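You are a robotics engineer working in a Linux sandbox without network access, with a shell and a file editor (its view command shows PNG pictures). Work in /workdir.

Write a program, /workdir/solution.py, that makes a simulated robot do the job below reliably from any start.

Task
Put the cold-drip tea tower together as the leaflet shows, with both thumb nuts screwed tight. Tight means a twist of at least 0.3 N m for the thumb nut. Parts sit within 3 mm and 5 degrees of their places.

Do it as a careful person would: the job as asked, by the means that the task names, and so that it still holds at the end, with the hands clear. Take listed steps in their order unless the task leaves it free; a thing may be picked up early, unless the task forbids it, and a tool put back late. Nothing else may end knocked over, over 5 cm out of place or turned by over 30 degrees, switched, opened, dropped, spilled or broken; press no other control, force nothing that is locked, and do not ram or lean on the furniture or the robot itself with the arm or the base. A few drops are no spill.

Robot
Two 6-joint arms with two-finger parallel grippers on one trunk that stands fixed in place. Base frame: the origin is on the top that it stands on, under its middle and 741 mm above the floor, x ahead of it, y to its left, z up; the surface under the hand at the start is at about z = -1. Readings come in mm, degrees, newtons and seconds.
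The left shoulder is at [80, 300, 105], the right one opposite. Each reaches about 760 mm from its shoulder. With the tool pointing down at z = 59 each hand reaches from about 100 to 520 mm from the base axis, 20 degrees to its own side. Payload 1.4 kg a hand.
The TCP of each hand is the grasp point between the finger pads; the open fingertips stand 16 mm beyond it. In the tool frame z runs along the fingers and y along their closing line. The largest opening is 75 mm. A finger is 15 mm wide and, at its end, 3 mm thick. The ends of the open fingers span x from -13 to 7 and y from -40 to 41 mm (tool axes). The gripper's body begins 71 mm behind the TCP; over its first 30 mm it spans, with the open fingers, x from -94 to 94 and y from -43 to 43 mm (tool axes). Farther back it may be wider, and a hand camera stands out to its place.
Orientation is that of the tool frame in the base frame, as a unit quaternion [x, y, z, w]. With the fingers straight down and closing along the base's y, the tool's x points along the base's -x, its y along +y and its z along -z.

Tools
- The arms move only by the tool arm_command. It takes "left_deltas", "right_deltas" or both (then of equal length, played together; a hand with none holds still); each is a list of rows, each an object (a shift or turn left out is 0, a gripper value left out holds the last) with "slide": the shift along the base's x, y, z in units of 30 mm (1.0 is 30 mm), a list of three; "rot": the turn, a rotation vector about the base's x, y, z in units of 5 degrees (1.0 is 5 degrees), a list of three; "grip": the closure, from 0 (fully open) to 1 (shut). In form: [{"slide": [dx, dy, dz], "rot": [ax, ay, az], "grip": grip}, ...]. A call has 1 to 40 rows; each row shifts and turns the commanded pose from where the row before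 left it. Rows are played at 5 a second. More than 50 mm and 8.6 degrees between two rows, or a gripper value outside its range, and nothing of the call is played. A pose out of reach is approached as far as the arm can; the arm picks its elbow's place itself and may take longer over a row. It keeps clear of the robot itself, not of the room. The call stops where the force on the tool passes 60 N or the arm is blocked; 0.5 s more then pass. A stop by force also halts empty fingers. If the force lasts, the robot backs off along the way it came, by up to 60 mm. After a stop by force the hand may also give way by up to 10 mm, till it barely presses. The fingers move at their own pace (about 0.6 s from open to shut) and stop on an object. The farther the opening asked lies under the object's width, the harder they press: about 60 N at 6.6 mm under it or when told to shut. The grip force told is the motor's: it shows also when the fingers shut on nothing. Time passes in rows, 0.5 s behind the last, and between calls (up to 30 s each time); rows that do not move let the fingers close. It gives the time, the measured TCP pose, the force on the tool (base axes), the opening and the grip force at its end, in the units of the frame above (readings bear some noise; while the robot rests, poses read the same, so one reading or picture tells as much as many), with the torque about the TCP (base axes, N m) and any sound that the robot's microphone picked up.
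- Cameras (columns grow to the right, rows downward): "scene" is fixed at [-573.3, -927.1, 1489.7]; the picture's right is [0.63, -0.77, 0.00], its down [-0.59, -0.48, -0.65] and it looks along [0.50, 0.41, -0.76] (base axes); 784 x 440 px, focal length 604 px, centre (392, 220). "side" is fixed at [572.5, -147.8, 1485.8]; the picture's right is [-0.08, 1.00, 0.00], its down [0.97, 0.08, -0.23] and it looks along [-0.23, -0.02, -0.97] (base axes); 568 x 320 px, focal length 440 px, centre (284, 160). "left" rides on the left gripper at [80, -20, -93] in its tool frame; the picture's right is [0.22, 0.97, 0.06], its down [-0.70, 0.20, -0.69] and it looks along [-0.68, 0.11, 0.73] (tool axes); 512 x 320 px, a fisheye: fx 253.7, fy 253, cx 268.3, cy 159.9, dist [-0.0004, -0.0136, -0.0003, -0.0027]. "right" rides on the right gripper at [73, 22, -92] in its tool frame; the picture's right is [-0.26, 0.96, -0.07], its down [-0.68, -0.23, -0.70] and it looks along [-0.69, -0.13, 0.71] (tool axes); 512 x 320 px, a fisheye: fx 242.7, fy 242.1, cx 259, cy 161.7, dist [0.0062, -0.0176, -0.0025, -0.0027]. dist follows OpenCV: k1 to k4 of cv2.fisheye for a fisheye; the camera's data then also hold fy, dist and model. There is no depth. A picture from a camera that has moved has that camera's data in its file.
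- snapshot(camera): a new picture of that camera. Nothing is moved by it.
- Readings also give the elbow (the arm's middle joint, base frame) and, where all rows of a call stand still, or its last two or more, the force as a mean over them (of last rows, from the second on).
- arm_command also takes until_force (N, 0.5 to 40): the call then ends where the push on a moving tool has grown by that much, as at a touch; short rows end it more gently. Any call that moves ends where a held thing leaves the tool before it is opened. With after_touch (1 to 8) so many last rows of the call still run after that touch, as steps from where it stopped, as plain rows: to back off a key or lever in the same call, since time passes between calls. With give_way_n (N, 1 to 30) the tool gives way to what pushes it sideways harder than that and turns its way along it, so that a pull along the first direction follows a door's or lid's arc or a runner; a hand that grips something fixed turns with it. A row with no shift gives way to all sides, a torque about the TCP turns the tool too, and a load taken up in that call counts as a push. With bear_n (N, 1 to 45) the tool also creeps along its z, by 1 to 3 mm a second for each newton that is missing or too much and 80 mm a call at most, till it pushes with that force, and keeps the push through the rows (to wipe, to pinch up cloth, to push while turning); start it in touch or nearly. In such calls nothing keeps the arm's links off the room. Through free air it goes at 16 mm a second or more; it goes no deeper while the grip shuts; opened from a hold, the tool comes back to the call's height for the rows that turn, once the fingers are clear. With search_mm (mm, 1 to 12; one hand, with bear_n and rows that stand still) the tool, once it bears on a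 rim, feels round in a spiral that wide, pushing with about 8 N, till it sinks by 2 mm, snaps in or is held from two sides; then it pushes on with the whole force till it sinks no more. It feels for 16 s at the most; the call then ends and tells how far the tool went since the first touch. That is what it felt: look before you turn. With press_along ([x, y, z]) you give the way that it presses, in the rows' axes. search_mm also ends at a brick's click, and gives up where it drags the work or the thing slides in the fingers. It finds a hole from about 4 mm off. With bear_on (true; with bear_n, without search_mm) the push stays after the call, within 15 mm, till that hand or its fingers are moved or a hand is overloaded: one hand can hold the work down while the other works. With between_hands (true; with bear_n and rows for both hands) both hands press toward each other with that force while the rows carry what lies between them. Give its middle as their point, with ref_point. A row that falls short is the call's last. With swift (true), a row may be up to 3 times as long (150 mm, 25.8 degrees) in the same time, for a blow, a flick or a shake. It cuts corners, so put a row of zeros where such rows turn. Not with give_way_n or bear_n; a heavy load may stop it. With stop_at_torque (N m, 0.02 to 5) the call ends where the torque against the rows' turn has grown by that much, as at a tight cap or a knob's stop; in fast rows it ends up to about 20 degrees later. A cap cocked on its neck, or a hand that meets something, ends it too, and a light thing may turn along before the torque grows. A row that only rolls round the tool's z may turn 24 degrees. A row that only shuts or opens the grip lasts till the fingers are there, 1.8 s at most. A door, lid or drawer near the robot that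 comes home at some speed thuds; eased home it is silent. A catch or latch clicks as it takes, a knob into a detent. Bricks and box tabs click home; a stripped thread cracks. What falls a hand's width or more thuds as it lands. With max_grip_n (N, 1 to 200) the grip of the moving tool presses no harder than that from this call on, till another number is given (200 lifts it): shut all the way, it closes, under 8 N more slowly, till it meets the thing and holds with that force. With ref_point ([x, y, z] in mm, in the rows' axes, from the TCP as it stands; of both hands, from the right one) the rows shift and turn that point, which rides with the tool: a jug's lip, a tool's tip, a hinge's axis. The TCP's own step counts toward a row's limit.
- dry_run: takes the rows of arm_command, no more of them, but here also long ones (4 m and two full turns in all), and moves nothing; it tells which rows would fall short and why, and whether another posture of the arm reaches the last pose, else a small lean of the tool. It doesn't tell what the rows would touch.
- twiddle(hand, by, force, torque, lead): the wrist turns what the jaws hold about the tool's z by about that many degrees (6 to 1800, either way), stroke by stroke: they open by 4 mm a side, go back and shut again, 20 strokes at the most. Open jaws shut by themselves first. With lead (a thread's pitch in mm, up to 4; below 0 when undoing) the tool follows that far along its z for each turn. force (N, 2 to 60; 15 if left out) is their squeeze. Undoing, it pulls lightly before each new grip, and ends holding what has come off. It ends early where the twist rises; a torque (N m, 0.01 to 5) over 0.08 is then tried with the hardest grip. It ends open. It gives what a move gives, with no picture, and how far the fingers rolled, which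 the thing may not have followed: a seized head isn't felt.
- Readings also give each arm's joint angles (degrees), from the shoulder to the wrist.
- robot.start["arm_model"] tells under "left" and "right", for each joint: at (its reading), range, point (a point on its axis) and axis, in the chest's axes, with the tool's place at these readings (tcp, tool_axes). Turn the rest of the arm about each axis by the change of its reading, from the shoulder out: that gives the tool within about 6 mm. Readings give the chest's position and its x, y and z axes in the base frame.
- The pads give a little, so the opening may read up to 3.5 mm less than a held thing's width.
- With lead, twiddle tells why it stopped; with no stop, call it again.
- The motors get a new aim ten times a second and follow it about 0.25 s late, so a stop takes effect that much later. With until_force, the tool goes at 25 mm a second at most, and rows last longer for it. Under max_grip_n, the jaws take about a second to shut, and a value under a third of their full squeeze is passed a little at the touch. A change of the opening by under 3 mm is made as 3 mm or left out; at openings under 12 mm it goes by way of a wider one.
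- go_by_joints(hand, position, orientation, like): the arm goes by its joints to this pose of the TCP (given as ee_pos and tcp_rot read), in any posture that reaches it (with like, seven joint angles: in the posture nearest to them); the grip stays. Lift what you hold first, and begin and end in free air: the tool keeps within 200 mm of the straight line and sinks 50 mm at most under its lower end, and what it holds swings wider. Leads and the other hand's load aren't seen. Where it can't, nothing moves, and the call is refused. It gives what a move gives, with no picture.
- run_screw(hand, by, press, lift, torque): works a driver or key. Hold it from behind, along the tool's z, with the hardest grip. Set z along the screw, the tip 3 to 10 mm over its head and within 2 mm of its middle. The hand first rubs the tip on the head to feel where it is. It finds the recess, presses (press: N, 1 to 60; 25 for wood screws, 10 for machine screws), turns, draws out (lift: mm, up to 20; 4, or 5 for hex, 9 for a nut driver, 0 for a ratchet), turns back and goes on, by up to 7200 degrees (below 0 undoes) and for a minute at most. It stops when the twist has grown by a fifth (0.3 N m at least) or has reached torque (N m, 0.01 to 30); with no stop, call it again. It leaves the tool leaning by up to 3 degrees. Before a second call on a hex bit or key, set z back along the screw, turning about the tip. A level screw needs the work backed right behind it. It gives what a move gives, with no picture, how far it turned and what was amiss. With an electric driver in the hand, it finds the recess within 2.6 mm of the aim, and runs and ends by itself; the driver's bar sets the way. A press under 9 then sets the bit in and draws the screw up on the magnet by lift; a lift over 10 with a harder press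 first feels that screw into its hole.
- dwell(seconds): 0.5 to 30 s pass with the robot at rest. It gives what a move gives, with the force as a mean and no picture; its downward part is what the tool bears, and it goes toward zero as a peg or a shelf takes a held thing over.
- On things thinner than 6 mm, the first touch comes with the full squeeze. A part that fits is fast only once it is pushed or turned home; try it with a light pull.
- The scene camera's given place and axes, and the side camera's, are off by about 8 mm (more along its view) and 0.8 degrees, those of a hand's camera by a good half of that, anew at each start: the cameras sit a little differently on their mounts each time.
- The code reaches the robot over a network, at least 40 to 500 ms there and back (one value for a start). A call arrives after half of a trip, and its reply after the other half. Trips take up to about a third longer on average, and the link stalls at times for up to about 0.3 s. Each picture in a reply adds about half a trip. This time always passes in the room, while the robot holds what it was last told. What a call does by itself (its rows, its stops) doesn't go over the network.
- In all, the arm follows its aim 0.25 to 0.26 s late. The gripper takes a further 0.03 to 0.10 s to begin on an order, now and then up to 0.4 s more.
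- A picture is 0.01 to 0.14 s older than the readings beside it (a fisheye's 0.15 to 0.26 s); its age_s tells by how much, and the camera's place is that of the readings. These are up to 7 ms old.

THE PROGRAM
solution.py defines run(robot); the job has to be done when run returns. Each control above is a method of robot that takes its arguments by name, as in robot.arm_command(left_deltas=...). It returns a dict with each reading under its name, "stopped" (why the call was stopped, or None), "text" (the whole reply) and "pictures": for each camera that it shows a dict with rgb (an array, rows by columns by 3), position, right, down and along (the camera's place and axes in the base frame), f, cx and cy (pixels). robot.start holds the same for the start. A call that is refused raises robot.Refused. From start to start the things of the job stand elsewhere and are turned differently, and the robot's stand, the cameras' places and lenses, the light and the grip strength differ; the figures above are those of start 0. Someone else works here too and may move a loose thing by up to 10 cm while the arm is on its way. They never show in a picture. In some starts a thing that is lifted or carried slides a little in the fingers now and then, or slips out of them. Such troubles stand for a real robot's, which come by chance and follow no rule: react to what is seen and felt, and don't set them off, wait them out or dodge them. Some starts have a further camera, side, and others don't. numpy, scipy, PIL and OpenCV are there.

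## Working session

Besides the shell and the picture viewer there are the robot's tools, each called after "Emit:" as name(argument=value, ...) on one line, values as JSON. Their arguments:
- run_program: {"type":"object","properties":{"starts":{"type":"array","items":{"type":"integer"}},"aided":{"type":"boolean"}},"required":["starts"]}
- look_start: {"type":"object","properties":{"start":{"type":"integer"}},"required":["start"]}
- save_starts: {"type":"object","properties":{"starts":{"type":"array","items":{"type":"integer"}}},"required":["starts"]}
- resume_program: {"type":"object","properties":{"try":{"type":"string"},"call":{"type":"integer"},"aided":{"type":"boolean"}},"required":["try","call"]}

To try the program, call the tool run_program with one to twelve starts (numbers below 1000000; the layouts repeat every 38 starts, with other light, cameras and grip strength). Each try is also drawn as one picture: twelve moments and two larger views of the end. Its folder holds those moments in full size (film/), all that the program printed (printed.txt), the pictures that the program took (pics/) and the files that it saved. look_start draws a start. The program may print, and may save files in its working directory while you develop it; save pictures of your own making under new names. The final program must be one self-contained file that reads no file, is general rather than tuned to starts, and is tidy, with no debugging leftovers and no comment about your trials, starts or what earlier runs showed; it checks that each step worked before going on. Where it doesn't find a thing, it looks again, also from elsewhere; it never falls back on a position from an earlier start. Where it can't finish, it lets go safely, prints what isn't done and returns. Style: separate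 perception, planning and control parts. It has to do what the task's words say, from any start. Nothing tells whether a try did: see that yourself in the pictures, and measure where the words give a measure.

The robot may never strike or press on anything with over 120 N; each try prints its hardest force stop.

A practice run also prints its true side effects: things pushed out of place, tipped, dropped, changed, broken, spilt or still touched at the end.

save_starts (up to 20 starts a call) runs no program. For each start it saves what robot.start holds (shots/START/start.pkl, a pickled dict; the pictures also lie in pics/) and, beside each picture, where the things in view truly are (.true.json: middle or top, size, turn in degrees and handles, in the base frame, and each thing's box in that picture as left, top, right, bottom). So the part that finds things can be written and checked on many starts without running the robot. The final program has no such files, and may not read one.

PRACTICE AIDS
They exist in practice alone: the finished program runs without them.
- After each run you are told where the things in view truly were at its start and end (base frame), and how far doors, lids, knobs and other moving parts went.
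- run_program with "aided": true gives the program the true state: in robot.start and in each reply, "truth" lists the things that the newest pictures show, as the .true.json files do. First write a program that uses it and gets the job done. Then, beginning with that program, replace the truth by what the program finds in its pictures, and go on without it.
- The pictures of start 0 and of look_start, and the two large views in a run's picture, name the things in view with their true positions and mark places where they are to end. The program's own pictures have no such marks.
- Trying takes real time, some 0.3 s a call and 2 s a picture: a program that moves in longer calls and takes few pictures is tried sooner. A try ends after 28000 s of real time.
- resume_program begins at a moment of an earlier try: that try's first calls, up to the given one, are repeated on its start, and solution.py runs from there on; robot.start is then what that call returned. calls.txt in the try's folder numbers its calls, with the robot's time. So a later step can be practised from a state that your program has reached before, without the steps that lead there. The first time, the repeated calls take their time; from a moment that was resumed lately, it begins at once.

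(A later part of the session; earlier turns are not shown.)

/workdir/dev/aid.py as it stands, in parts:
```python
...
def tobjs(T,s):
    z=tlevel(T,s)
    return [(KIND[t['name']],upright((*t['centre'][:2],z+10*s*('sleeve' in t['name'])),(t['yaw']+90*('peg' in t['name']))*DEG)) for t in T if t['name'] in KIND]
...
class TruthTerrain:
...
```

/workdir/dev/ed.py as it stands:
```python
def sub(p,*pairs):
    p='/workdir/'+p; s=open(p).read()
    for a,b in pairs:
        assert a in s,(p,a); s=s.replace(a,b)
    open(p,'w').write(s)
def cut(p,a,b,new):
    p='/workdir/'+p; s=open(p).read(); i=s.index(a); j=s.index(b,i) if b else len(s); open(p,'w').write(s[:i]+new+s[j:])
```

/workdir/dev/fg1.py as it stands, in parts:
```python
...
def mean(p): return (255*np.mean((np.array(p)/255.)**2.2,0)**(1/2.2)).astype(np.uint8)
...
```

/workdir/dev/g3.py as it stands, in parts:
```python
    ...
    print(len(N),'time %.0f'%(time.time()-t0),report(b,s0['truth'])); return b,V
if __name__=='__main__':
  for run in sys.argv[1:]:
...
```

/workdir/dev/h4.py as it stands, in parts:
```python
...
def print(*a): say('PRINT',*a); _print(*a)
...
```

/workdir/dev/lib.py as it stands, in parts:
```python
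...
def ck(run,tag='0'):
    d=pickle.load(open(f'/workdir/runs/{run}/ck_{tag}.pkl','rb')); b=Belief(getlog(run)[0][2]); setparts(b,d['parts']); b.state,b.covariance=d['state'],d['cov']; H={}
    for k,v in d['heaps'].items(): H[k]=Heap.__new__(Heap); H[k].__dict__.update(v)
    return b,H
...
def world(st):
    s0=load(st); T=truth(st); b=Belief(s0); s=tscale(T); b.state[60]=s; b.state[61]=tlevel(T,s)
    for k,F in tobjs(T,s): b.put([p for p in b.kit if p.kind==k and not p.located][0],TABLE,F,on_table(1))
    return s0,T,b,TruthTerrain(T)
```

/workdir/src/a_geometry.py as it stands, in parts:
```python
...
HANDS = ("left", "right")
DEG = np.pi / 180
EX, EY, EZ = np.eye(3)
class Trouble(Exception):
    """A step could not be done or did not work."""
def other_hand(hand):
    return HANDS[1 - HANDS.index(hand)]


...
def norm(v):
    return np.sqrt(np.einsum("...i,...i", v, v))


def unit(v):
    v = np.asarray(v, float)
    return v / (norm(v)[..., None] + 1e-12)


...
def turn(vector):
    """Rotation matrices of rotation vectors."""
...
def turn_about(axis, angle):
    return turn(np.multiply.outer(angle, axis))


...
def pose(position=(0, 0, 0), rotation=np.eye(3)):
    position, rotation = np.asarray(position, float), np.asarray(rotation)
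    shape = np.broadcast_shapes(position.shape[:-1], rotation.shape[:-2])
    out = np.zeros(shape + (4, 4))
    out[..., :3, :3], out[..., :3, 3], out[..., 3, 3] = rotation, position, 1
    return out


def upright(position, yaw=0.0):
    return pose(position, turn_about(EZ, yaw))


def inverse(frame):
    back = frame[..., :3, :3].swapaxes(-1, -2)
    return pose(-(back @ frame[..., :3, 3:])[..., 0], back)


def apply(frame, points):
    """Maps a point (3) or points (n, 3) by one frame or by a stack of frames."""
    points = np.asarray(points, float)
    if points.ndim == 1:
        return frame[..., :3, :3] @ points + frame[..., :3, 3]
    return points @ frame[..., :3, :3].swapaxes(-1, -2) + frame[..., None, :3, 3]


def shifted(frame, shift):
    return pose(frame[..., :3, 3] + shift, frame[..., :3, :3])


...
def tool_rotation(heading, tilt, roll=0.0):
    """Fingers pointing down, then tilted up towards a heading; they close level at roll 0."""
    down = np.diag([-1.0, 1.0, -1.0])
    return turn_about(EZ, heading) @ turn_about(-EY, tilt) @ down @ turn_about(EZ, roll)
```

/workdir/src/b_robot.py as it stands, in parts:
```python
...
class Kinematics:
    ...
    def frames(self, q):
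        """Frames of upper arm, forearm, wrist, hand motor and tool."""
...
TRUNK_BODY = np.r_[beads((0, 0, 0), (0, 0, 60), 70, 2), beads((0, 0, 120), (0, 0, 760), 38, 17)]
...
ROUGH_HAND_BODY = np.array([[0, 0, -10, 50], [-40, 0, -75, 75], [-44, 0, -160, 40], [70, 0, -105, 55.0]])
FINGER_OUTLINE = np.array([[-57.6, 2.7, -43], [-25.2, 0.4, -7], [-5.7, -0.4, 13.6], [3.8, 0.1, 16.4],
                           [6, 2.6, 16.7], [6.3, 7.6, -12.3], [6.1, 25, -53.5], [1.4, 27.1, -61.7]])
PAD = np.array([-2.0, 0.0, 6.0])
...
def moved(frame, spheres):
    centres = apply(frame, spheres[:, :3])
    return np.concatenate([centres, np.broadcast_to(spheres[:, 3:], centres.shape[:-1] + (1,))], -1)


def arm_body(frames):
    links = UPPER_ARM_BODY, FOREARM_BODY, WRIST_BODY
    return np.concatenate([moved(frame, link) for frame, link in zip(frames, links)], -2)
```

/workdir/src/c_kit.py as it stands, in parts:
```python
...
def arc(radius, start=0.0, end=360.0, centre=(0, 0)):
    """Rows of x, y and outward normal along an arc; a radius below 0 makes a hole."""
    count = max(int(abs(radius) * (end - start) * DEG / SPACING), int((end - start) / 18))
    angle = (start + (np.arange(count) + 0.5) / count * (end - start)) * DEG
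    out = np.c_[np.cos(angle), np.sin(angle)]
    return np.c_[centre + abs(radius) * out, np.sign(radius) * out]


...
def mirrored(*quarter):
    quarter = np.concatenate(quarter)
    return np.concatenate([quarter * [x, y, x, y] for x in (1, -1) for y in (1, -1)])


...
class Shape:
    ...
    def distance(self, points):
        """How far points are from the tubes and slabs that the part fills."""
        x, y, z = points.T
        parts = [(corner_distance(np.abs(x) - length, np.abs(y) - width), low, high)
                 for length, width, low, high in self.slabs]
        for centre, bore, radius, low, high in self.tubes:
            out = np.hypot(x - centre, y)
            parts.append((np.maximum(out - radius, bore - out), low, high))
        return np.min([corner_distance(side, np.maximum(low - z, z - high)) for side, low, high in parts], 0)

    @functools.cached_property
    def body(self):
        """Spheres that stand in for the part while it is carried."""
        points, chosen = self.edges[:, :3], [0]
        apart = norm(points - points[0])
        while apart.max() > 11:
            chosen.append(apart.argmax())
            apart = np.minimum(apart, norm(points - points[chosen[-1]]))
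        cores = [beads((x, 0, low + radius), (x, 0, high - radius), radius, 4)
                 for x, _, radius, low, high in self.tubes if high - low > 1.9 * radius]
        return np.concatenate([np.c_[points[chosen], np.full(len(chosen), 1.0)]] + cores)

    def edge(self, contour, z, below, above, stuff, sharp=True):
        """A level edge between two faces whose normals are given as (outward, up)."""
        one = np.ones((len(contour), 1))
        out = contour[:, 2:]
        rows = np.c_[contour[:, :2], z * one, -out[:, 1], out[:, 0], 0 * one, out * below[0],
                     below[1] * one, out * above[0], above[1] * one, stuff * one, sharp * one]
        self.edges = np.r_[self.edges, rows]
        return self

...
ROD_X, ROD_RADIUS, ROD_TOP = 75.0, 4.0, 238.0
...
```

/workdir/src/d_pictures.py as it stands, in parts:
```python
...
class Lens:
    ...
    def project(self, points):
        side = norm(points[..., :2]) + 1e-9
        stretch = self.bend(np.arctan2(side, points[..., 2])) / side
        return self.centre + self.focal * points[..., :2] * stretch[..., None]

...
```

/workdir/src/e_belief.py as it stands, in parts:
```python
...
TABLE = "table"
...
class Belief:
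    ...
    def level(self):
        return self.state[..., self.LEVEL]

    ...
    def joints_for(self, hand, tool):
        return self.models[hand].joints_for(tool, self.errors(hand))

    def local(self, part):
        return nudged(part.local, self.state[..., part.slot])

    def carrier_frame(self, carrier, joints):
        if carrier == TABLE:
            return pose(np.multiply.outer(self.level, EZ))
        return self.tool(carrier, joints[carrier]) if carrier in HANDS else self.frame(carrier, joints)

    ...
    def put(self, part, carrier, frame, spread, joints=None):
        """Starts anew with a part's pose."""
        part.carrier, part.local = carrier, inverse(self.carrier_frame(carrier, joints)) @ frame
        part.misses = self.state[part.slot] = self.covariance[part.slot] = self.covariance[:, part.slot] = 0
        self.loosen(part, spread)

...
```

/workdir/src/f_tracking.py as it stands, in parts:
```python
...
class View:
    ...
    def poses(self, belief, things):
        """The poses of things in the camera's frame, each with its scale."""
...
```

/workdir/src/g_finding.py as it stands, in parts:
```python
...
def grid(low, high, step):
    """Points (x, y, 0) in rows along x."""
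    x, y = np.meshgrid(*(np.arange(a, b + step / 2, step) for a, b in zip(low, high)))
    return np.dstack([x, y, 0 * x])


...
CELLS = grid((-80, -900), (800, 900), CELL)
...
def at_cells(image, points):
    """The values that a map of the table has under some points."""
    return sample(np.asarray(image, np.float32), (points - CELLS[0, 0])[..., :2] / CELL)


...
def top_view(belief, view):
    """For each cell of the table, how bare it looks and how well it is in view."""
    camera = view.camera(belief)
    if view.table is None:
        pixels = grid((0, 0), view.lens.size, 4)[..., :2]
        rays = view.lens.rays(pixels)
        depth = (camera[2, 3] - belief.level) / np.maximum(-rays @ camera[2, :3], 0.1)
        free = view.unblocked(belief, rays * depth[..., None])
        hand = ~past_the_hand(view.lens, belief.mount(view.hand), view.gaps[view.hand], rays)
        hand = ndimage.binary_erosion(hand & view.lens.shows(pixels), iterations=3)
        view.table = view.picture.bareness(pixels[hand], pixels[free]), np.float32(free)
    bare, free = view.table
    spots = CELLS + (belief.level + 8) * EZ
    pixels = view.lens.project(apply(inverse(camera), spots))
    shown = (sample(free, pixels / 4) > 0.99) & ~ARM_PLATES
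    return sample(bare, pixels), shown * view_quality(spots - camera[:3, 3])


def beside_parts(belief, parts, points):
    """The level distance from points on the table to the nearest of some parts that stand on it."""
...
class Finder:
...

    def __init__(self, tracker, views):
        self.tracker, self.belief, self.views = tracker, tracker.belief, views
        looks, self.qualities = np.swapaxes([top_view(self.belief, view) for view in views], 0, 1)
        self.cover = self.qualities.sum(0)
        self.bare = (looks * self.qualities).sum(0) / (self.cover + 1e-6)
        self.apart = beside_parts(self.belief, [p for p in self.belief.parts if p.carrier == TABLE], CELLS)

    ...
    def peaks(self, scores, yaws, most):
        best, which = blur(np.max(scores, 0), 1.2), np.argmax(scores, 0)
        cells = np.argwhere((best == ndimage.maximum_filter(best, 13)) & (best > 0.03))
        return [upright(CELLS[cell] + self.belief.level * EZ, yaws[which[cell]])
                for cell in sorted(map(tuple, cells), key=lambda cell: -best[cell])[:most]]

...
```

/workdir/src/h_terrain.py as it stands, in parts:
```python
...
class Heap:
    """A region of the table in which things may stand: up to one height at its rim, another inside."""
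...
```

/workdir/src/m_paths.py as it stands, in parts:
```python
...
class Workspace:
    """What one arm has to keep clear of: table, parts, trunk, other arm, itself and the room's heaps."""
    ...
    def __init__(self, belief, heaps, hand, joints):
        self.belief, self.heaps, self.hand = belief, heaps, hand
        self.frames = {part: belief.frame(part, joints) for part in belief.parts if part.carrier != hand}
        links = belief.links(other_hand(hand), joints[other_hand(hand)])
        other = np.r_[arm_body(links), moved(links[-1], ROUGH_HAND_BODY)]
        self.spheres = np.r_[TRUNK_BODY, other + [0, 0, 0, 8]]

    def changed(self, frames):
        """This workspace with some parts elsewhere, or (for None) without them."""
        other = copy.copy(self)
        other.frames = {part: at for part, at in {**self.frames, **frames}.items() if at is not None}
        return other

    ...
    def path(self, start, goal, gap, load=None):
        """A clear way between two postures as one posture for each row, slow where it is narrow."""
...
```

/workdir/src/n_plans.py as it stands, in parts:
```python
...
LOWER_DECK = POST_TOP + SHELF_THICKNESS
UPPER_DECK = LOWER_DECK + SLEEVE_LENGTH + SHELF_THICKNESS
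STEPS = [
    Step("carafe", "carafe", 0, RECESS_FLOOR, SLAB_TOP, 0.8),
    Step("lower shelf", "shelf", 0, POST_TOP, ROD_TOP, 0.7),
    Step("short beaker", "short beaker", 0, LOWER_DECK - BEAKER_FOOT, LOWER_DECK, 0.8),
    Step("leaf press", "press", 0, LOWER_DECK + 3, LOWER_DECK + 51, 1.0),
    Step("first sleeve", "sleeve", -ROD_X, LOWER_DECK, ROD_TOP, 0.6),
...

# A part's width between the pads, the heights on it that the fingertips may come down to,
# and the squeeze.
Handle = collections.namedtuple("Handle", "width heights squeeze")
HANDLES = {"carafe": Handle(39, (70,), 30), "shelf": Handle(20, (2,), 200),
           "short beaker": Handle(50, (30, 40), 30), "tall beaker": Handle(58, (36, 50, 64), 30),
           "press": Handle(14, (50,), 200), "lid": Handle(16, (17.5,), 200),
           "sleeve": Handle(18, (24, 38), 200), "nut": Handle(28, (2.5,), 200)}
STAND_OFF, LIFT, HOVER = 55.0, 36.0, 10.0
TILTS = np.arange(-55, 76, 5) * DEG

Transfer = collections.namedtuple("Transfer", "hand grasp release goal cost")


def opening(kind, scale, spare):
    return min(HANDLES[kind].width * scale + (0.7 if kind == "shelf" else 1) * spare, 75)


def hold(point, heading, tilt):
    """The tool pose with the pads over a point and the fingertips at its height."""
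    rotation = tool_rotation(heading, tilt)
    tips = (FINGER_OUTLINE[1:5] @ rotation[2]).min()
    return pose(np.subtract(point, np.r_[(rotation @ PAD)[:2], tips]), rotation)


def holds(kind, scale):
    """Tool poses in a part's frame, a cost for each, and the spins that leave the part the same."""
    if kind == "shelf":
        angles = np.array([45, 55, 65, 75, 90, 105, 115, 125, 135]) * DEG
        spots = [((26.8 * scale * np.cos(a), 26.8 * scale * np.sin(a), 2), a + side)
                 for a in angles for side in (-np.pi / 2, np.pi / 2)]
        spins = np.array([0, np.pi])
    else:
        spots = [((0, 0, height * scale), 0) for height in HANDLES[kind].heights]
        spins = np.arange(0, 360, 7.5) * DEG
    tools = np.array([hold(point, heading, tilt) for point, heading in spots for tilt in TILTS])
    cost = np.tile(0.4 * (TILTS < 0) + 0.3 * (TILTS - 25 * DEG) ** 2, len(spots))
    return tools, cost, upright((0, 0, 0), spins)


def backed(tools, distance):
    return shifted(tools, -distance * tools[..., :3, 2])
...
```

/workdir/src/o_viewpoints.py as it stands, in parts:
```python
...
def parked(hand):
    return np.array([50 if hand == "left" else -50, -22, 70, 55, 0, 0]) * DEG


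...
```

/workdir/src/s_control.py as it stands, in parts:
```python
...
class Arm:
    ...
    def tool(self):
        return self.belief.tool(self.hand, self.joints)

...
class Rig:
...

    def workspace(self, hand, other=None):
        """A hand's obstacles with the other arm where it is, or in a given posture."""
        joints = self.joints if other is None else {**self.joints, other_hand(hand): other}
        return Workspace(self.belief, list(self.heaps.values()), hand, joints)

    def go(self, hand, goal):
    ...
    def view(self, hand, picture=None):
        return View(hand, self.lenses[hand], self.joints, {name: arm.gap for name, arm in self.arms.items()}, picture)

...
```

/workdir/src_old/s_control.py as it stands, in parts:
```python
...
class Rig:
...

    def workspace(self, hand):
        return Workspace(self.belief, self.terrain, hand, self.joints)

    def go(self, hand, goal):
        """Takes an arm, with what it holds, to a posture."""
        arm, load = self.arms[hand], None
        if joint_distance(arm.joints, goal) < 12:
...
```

```bash
cd /workdir/dev; python - <<'E'
from ed import *
sub('src/c_kit.py',('''    def edge(self, contour''','''    @functools.cached_property
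    def hulls(self):
        """The corners of convex bodies that together cover the part."""
        rims = [(arc(radius + 2, centre=(x, 0))[::2, :2], low, high) for x, _, radius, low, high in self.tubes]
        rims += [(mirrored([[length, width, 0, 0]])[:, :2], low, high) for length, width, low, high in self.slabs]
        return [np.c_[np.r_[rim, rim], np.repeat([low, high], len(rim))] for rim, low, high in rims]

    def edge(self, contour'''))
sub('src/g_finding.py',('''    bare, free = view.table
''','''    bare, free = view.table[0], view.table[1].copy()
    for part, (frame, scale) in view.poses(belief, belief.parts).items():
        for corners in (apply(frame, scale * hull) for hull in part.shape.hulls):
            if corners[:, 2].min() > 0:
                cv2.fillConvexPoly(free, cv2.convexHull(np.int32(view.lens.project(corners) / 4 + 0.5)), 0)
'''),('''    def __init__(self, tracker, views):
        self.tracker, self.belief, self.views = tracker, tracker.belief, views
''','''    WITHIN_REACH = (np.abs(CELLS[..., 1]) < 760) & (CELLS[..., 0] < 740)

    def __init__(self, tracker, views):
        self.tracker, self.belief, self.views = tracker, tracker.belief, views
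'''),("& (best > 0.03))","& (best > 0.03) & self.WITHIN_REACH)"))
cut('src/n_plans.py','# A part\'s width between',None,'''# A part's width between the pads, the heights on it that the fingertips may come down to,
# and the squeeze.
Handle = collections.namedtuple("Handle", "width heights squeeze")
HANDLES = {"carafe": Handle(39, (70,), 30), "shelf": Handle(20, (2,), 200),
           "short beaker": Handle(50, (30, 40), 30), "tall beaker": Handle(58, (36, 50, 64), 30),
           "press": Handle(14, (50,), 200), "lid": Handle(16, (17.5,), 200),
           "sleeve": Handle(18, (24, 38), 200), "nut": Handle(28, (2.5,), 200),
           "base": Handle(18, (35, 55, 75), 200)}
STAND_OFF, LIFT, HOVER = 55.0, 36.0, 10.0
TILTS = np.arange(-55, 76, 5) * DEG

Transfer = collections.namedtuple("Transfer", "cost hand part grasp site")


class Site(collections.namedtuple("Site", "carrier local drop tolerance")):
    """A place for a part on the base or the table, which it comes down to over some height."""

    def frame(self, belief):
        return belief.carrier_frame(self.carrier, None) @ self.local


def site_of(step, belief):
    return Site(belief.base, pose(np.array([step.x, 0, step.z]) * belief.scale),
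                (step.entry - step.z) * belief.scale, step.tolerance)


def opening(kind, scale, spare):
    return min(HANDLES[kind].width * scale + (0.7 if kind == "shelf" else 1) * spare, 75)


def hold(point, heading, tilt):
    """The tool pose with the pads over a point and the fingertips at its height."""
    rotation = tool_rotation(heading, tilt)
    tips = (FINGER_OUTLINE[1:5] @ rotation[2]).min()
    return pose(np.subtract(point, np.r_[(rotation @ PAD)[:2], tips]), rotation)


def spins(kind):
    """The turns about its axis that leave a part the same."""
    return upright((0, 0, 0), np.arange(0, 360, 180 if kind == "shelf" else 7.5) * DEG)


def holds(kind, scale):
    """Tool poses in a part's frame, and a cost for each."""
    if kind == "shelf":
        angles = np.array([45, 55, 65, 75, 90, 105, 115, 125, 135]) * DEG
        spots = [((26.8 * scale * np.cos(a), 26.8 * scale * np.sin(a), 2), a + side)
                 for a in angles for side in (-np.pi / 2, np.pi / 2)]
    else:
        spots = [((0, 0, height * scale), 0) for height in HANDLES[kind].heights]
    tools = np.array([hold(point, heading, tilt) for point, heading in spots for tilt in TILTS])
    return tools, np.tile(0.4 * (TILTS < 0) + 0.3 * (TILTS - 25 * DEG) ** 2, len(spots))


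def backed(tools, distance):
    return shifted(tools, -distance * tools[..., :3, 2])


def worst_strain(stages, where=True):
    """The greatest strain over stages of (workspace, tool poses, opening)."""
    cost = np.where(where, np.zeros(stages[0][1].shape[:-2]), np.inf)
    for space, tools, gap in stages:
        cost = np.maximum(cost, space.strain(tools, gap, np.isfinite(cost)))
    return cost


def ways_out(tools):
    """Shifts by which open fingers may leave a part: up, along themselves, or level."""
    along = tools[..., :3, 2]
    return [32 * EZ + 0 * along, -45 * along, -40 * unit(along * [1, 1, 0]) + 6 * EZ]


def pick_strain(space, part, tools, where=True):
    scale = space.belief.scale
    stages = [(space, backed(tools, d), opening(part.kind, scale, 20)) for d in (0, 20, STAND_OFF)]
    stages.append((space.changed({part: None}), shifted(tools, LIFT * EZ), opening(part.kind, scale, 0)))
    return worst_strain(stages, where)


def place_strain(space, part, site, tools, where=True):
    scale = space.belief.scale
    before, after = space.changed({part: None}), space.changed({part: site.frame(space.belief)})
    heights = np.linspace(site.drop + HOVER, 0, 2 + int(site.drop / 30))[:-1]
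    stages = [(before, shifted(tools, z * EZ), opening(part.kind, scale, 0)) for z in heights]
    gap = opening(part.kind, scale, 14)
    cost = worst_strain(stages + [(after, tools, gap)], where)
    leave = [worst_strain([(after, shifted(tools, share * way), gap) for share in (1, 0.4)], np.isfinite(cost))
             for way in ways_out(tools)]
    return np.maximum(cost, np.min(leave, 0))


def plan_transfer(space, part, site, whim):
    """The best way for one hand to take a part to a site; whim gives a random cost for each hold."""
    tools, liking = holds(part.kind, space.belief.scale)
    grasps, releases = (frame @ spins(part.kind) @ tools[:, None]
                        for frame in (space.frames[part], site.frame(space.belief)))
    reached = (space.belief.joints_for(space.hand, grasps)[1] > 0).any(1, keepdims=True)
    place = place_strain(space, part, site, releases, reached).min(1, keepdims=True)
    cost = liking[:, None] + place + pick_strain(space, part, grasps, np.isfinite(place)) + whim(grasps.shape[:2])
    return Transfer(cost.min(), space.hand, part, grasps.reshape(-1, 4, 4)[cost.argmin()], site)


def plan_release(space, part, site):
    """The strain and the tool pose for bringing a part to a site as it now sits in the hand."""
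    tools = site.frame(space.belief) @ spins(part.kind) @ inverse(space.belief.local(part))
    cost = place_strain(space, part, site, tools)
    return cost.min(), tools[cost.argmin()]


def tool_for(part, local, goal, rotation):
    """The tool pose, turned about as given, that brings a held part to a goal."""
    if part.kind == "shelf":
        return max(goal @ spins(part.kind) @ inverse(local), key=lambda tool: (tool[:3, :3] * rotation).sum())
    axis = np.cross(rotation @ local[:3, 2], goal[:3, 2])
    rotation = turn(unit(axis) * np.arcsin(min(norm(axis), 1))) @ rotation
    return pose(goal[:3, 3] - rotation @ local[:3, 3], rotation)


def free_sites(space, part, near):
    """Places on the table with room for a part and the fingers, the roomiest and nearest first."""
    belief = space.belief
    spots = grid((170, -480), (520, 480), 25).reshape(-1, 3)
    others = [each for each in belief.parts if each.carrier == TABLE and each is not part]
    room = np.min([beside_parts(belief, others, spots)] + [at_cells(heap.side, spots) for heap in space.heaps], 0)
    room = room - part.shape.radius * belief.scale
    merit = np.where(room > (12 if part.kind == "shelf" else 30), np.minimum(room, 90) - norm(spots - near) / 6, -np.inf)
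    for _ in range(8):
        best = merit.argmax()
        if np.isfinite(merit[best]):
            for yaw in (0, 90, 45, 135) if part.kind == "shelf" else (0,):
                yield Site(TABLE, upright(spots[best], yaw * DEG), 0.0, 4.0)
        merit[norm(spots - spots[best]) < 90] = -np.inf


class Planner:
    """Chooses hands and holds.  Each arm is planned for with the other one parked."""

    MIDDLE = np.array([320.0, 0.0, 0.0])

    def __init__(self, spaces, variety=0):
        self.spaces, self.belief = spaces, spaces[0].belief
        self.whim = functools.partial(np.random.default_rng(variety).uniform, 0, 0.4 * variety)

    def direct(self, parts, site, elsewhere=None):
        plans = [plan_transfer(space.changed(elsewhere or {}), part, site, self.whim)
                 for space in self.spaces for part in parts]
        return min(plans, key=lambda plan: plan.cost)

    def route(self, parts, site):
        """The first transfer on the way of one of these parts to a site: direct, or by way of the table."""
        best = self.direct(parts, site)
        for part in parts:
            for stop in free_sites(self.spaces[0], part, self.MIDDLE):
                if best.cost < 4.5:
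                    break
                onward = self.direct([part], site, {part: stop.frame(self.belief)})
                if onward.cost + 2 < best.cost:
                    first = self.direct([part], stop)
                    best = min(best, first._replace(cost=max(first.cost, onward.cost) + 2), key=lambda plan: plan.cost)
        return best if np.isfinite(best.cost) else None

    def post_holds(self, space, sides=(-ROD_X, ROD_X)):
        """Tool poses that hold a post of the base or a sleeve on it, their approaches and their strain."""
        belief = self.belief
        frame, gap = belief.frame(belief.base), opening("base", belief.scale, 20)
        sleeved = all(part.carrier is belief.base for part in belief.kit if part.kind == "sleeve")
        heights = HANDLES["base"].heights + (LOWER_DECK + 20, LOWER_DECK + 40) * sleeved
        tools = np.array([hold((0, 0, z * belief.scale), 0, tilt) for z in heights for tilt in np.r_[-55:90:10] * DEG])
        tools = np.array([frame @ pose(x * belief.scale * EX) @ spins("sleeve")[:, None] @ tools for x in sides])
        tools = tools.reshape(-1, 4, 4)
        there = space.strain(tools, gap)
        ways = np.array(ways_out(tools)[1:])
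        costs = np.array([worst_strain([(space, shifted(tools, share * way), gap) for share in (1.3, 0.5)],
                                       np.isfinite(there)) for way in ways])
        return tools, 1.3 * ways[costs.argmin(0), np.arange(len(tools))], np.maximum(there, costs.min(0))

    def drag(self):
        """A hold on a post, and a clear shift that slides the base towards the middle of the table."""
        belief, plans = self.belief, []
        frame = belief.frame(belief.base)
        others = [part for part in belief.parts if part.carrier == TABLE and part is not belief.base]
        outline = apply(frame, belief.scale * grid((-105, -60), (105, 60), 15).reshape(-1, 3))
        for space, angle in itertools.product(self.spaces, (0, -0.5, 0.5, -1, 1)):
            shift = 35 * turn_about(EZ, angle) @ unit((self.MIDDLE - frame[:3, 3]) * [1, 1, 0])
            if beside_parts(belief, others, outline + shift).min() > 10:
                tools, ways, cost = self.post_holds(space)
                tower = {part: shifted(at, shift) for part, at in space.frames.items() if part not in others}
                after = [(space.changed(tower), shifted(tools, shift + share * ways), 38) for share in (0, 1)]
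                cost = cost + worst_strain(after, np.isfinite(cost)) + tools[:, 2, 3] / 100 + abs(angle)
                cost -= (tools[:, :3, 3] - frame[:3, 3]) @ unit(shift) / 100
                i = cost.argmin()
                plans.append((cost[i], PostHold(space.hand, tools[i], ways[i]), shift))
        cost, *plan = min(plans, key=lambda plan: plan[0], default=[np.inf])
        if not np.isfinite(cost):
            raise Trouble("the tower is out of reach and cannot be pulled nearer")
        return plan

    def screwing(self, nut):
        """The longest stroke of one hand on a nut for which the other hand can hold the tower."""
        belief, plans = self.belief, []
        centre, headings = apply(belief.frame(nut), NUT_GRIP), np.arange(180, -181, -2.5) * DEG
        for space, other in (self.spaces, self.spaces[::-1]):
            turns = np.array([[hold(centre, heading, tilt) for heading in headings] for tilt in NUT_TILTS])
            stages = [(space, turns, 42), (space, shifted(turns, 25 * EZ), 42)]
            clear = np.isfinite(worst_strain(stages, belief.joints_for(space.hand, turns)[1] > 2.5 * DEG))
            tools, ways, cost = self.post_holds(other)
            cost = cost + 1.0 * (norm(tools[:, :2, 3] - centre[:2]) < 50) + self.whim(len(cost))
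            for _ in range(10 if clear.any() else 0):
                i = cost.argmin()
                if np.isfinite(cost[i]):
                    beside = space.with_other(belief.joints_for(other.hand, tools[i])[0])
                    for tilt, strain in zip(NUT_TILTS, beside.strain(turns, 42, clear)):
                        run = longest_run(strain < 2.5)
                        if len(run) > 12:
                            plans.append((cost[i] + strain[run].mean() + 100 / len(run),
                                          PostHold(other.hand, tools[i], ways[i]),
                                          Stroke(space.hand, tilt, *headings[run[[0, -1]]])))
                cost[norm(backed(tools, 120)[:, :3, 3] - backed(tools[i], 120)[:3, 3]) < 60] = np.inf
        return min(plans, key=lambda plan: plan[0])[1:] if plans else None


PostHold = collections.namedtuple("PostHold", "hand tool way_out")
Stroke = collections.namedtuple("Stroke", "hand tilt first last")
NUT_GRIP, NUT_TILTS = np.array([0, 0, 4.0]), np.arange(25, 70, 10) * DEG


def longest_run(flags):
    """The indices of the longest unbroken run of true values."""
    labels, count = ndimage.label(flags)
    return max((np.flatnonzero(labels == i + 1) for i in range(count)), key=len, default=[])
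''')
sub('src/m_paths.py',('''        links = belief.links(other_hand(hand), joints[other_hand(hand)])
        other = np.r_[arm_body(links), moved(links[-1], ROUGH_HAND_BODY)]
        self.spheres = np.r_[TRUNK_BODY, other + [0, 0, 0, 8]]
''','''        self.spheres = self.robot_spheres(joints[other_hand(hand)])

    def robot_spheres(self, other_joints):
        links = self.belief.links(other_hand(self.hand), other_joints)
        return np.r_[TRUNK_BODY, np.r_[arm_body(links), moved(links[-1], ROUGH_HAND_BODY)] + [0, 0, 0, 8]]

    def with_other(self, joints):
        """This workspace with the other arm in another posture."""
        other = copy.copy(self)
        other.spheres = self.robot_spheres(joints)
        return other
'''))
sub('src/s_control.py',('''    def workspace(self, hand, other=None):
        """A hand's obstacles with the other arm where it is, or in a given posture."""
        joints = self.joints if other is None else {**self.joints, other_hand(hand): other}
        return Workspace(self.belief, list(self.heaps.values()), hand, joints)
''','''    def workspace(self, hand):
        return Workspace(self.belief, list(self.heaps.values()), hand, self.joints)

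    def planner(self, variety=0):
        return Planner([self.workspace(hand).with_other(parked(other_hand(hand))) for hand in HANDS], variety)
'''))
sub('dev/lib.py',("return s0,T,b,TruthTerrain(T)","""reg=(TruthTerrain(T).distance((CELLS+20*EZ).reshape(-1,3)).reshape(CELLS.shape[:2])<8)|(CELLS[...,1]<min(-520,min(F[1,3] for k,F in tobjs(T,s))-70))
    return s0,T,b,[Heap(reg,150,295)]"""))
E
cat > p2.py <<'E'
from lib import *
np.set_printoptions(precision=0)
def check(b,H,label):
    J={h:parked(h) for h in HANDS}; t0=time.time(); out=[]
    def planner(): return Planner([Workspace(b,H,h,J) for h in HANDS])
    def drag():
        ph,sh=planner().drag(); b.put(b.base,TABLE,shifted(b.frame(b.base),sh),np.zeros(6)); out.append('DRAG'+ph.hand[0])
    try:
      for step in STEPS:
        ps=[p for p in b.kit if p.kind==step.kind and p.carrier==TABLE]; site=site_of(step,b)
        if not ps: p=[p for p in b.kit if p.kind==step.kind and not p.located][0]
        for k in range(6 if ps else 0):
            P=planner().route(ps,site)
            if P is None: out.append(step.name); drag(); continue
            p=P.part
            if P.site is site: out.append('%s%.1f'%(P.hand[0],P.cost)); break
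            out.append('relay:'+step.kind); b.put(p,TABLE,P.site.frame(b),np.zeros(6))
        else:
            if ps: out.append('FAIL')
        b.put(p,b.base,site.frame(b),np.zeros(6))
        for k in range(5 if step.kind=='nut' else 0):
            S=planner().screwing(p)
            if S: out.append('[%s %.0f t%.0f h%.0f%s]'%(S[1].hand[0],(S[1].first-S[1].last)/DEG,S[1].tilt/DEG,S[0].tool[2,3],' same' if norm(S[0].tool[:2,3]-b.frame(p)[:2,3])<50 else '')); break
            out.append('screw'); drag()
    except Trouble as e: out.append('FAIL '+str(e))
    print(label,*out,'%.0fs'%(time.time()-t0),flush=True)
if __name__=='__main__':
  for a in sys.argv[1:]:
    if 'start' in a: b,H=ck(os.path.basename(a)); H=list(H.values())
    else: s0,T,b,H=world(int(a))
    check(b,H,a)
E
python p2.py 0 1 2 19 > ../tmp/o1 & cd /workdir/dev; python p2.py 8 36 37 > ../tmp/o2; wait; cat ../tmp/o1 ../tmp/o2
```

```text
0 l1.3 l2.4 r1.2 r1.0 l1.4 l1.4 r2.6 r1.8 [l 102 t65 h72] l1.8 [l 67 t65 h72] r1.4 r2.0 10s
1 r1.3 l2.1 r1.2 r0.9 l1.4 l1.3 l2.0 l1.5 [l 100 t55 h153] l1.6 [r 95 t55 h153] l2.0 r1.8 12s
2 r1.4 r2.1 r1.4 r0.9 l1.4 l1.4 l2.1 l1.5 [l 122 t65 h161] l2.3 [r 95 t55 h158] r1.3 relay:lid r1.8 14s
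19 l1.4 lower shelf DRAGr l2.9 r1.4 r1.1 l1.5 l1.3 l3.2 first thumb nut DRAGl first thumb nut DRAGr r2.7 [l 78 t65 h166] l2.0 [r 120 t65 h166] r1.6 r2.4 41s
8 r1.3 r2.3 r1.2 l1.1 l1.3 r1.4 r2.5 l1.6 [l 120 t65 h172] r2.4 [r 102 t65 h163] r1.5 relay:lid r1.9 12s
36 l1.4 l2.5 r1.1 r0.9 l1.5 l1.3 l2.4 first thumb nut DRAGr first thumb nut DRAGr l2.0 [r 75 t65 h163] l1.6 [r 122 t65 h172] r1.6 l2.1 32s
37 r1.4 r2.8 r1.4 r1.0 r1.3 r1.8 r2.4 r1.5 [r 105 t65 h61 same] second thumb nut DRAGl second thumb nut DRAGl r3.6 [r 47 t65 h154] r1.4 r2.1 22s
```

```bash
cd /workdir/dev; python - <<'E'
from ed import *
sub('src/n_plans.py',('''    def screwing(self, nut):
        """The longest stroke of one hand on a nut for which the other hand can hold the tower."""''','''    def screwing(self, step):
        """The longest stroke of one hand on a step's nut for which the other hand can hold the tower."""'''),
('''        centre, headings = apply(belief.frame(nut), NUT_GRIP), np.arange(180, -181, -2.5) * DEG
''','''        centre = apply(belief.frame(belief.base), np.array([step.x, 0, UPPER_DECK]) * belief.scale + NUT_GRIP)
        headings = np.arange(180, -181, -2.5) * DEG
'''))
sub('dev/p2.py',("screwing(p)","screwing(step)"))
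E
python p2.py $(seq 3 7) $(seq 9 18) > ../tmp/o1 & cd /workdir/dev; python p2.py $(seq 20 35) > ../tmp/o2; wait; cat ../tmp/o1 ../tmp/o2 | sed -E 's/ [lr][012]\.[0-9]//g'
```

```text
3 [l 65 t45 h161] [r 75 t55 h170] 10s
4 [l 82 t65 h162] [r 75 t35 h153] 11s
5 [l 128 t65 h83] [r 63 t45 h146] 12s
6 [r 85 t45 h147] [l 128 t65 h85] 12s
7 [r 100 t55 h141] second thumb nut DRAGl second thumb nut DRAGl r4.8 [l 105 t65 h141] 50s
9 [l 115 t65 h152] [r 120 t55 h161] 12s
10 [l 123 t65 h161] [r 90 t35 h151] 11s
11 [l 110 t65 h145] [r 120 t65 h154] 11s
12 [l 117 t55 h143] [r 127 t65 h143] 12s
13 [r 92 t65 h163] [l 98 t45 h160] 12s
14 [l 90 t35 h149] [r 118 t65 h159] 11s
15 [r 113 t55 h151] [l 115 t55 h148] 11s
16 [l 110 t55 h144] [r 90 t65 h141] 12s
17 l3.0 [l 105 t55 h65] relay:nut [r 65 t45 h153] 14s
18 [r 128 t65 h60] [r 75 t65 h60] 10s
20 relay:sleeve [l 60 t35 h153] relay:nut [r 68 t65 h67] 13s
21 r3.1 [l 117 t65 h157] [r 115 t55 h157] 11s
22 [r 88 t65 h158] [l 97 t65 h160] 12s
23 [l 128 t65 h158] [r 117 t65 h149] 13s
24 relay:shelf [l 70 t65 h174] l3.1 [r 75 t35 h165] 11s
25 [l 120 t65 h169] [r 110 t65 h159] 13s
26 [r 97 t45 h157] [l 98 t65 h157] 12s
27 [r 80 t45 h148] [l 125 t65 h148] 12s
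28 [r 98 t45 h154] [l 115 t55 h163] 10s
29 [r 70 t65 h138] screw DRAGl [l 125 t65 h138] 16s
30 [l 40 t65 h153] l3.2 [l 125 t65 h153] 9s
31 [l 128 t65 h152] [r 120 t65 h143] 14s
32 relay:shelf [l 105 t65 h157] [r 85 t45 h166] 12s
33 [l 130 t65 h138] [r 130 t65 h138] 11s
34 [l 82 t65 h153] [r 88 t35 h144] 10s
35 [l 50 t65 h164] [r 108 t65 h72] 9s
```

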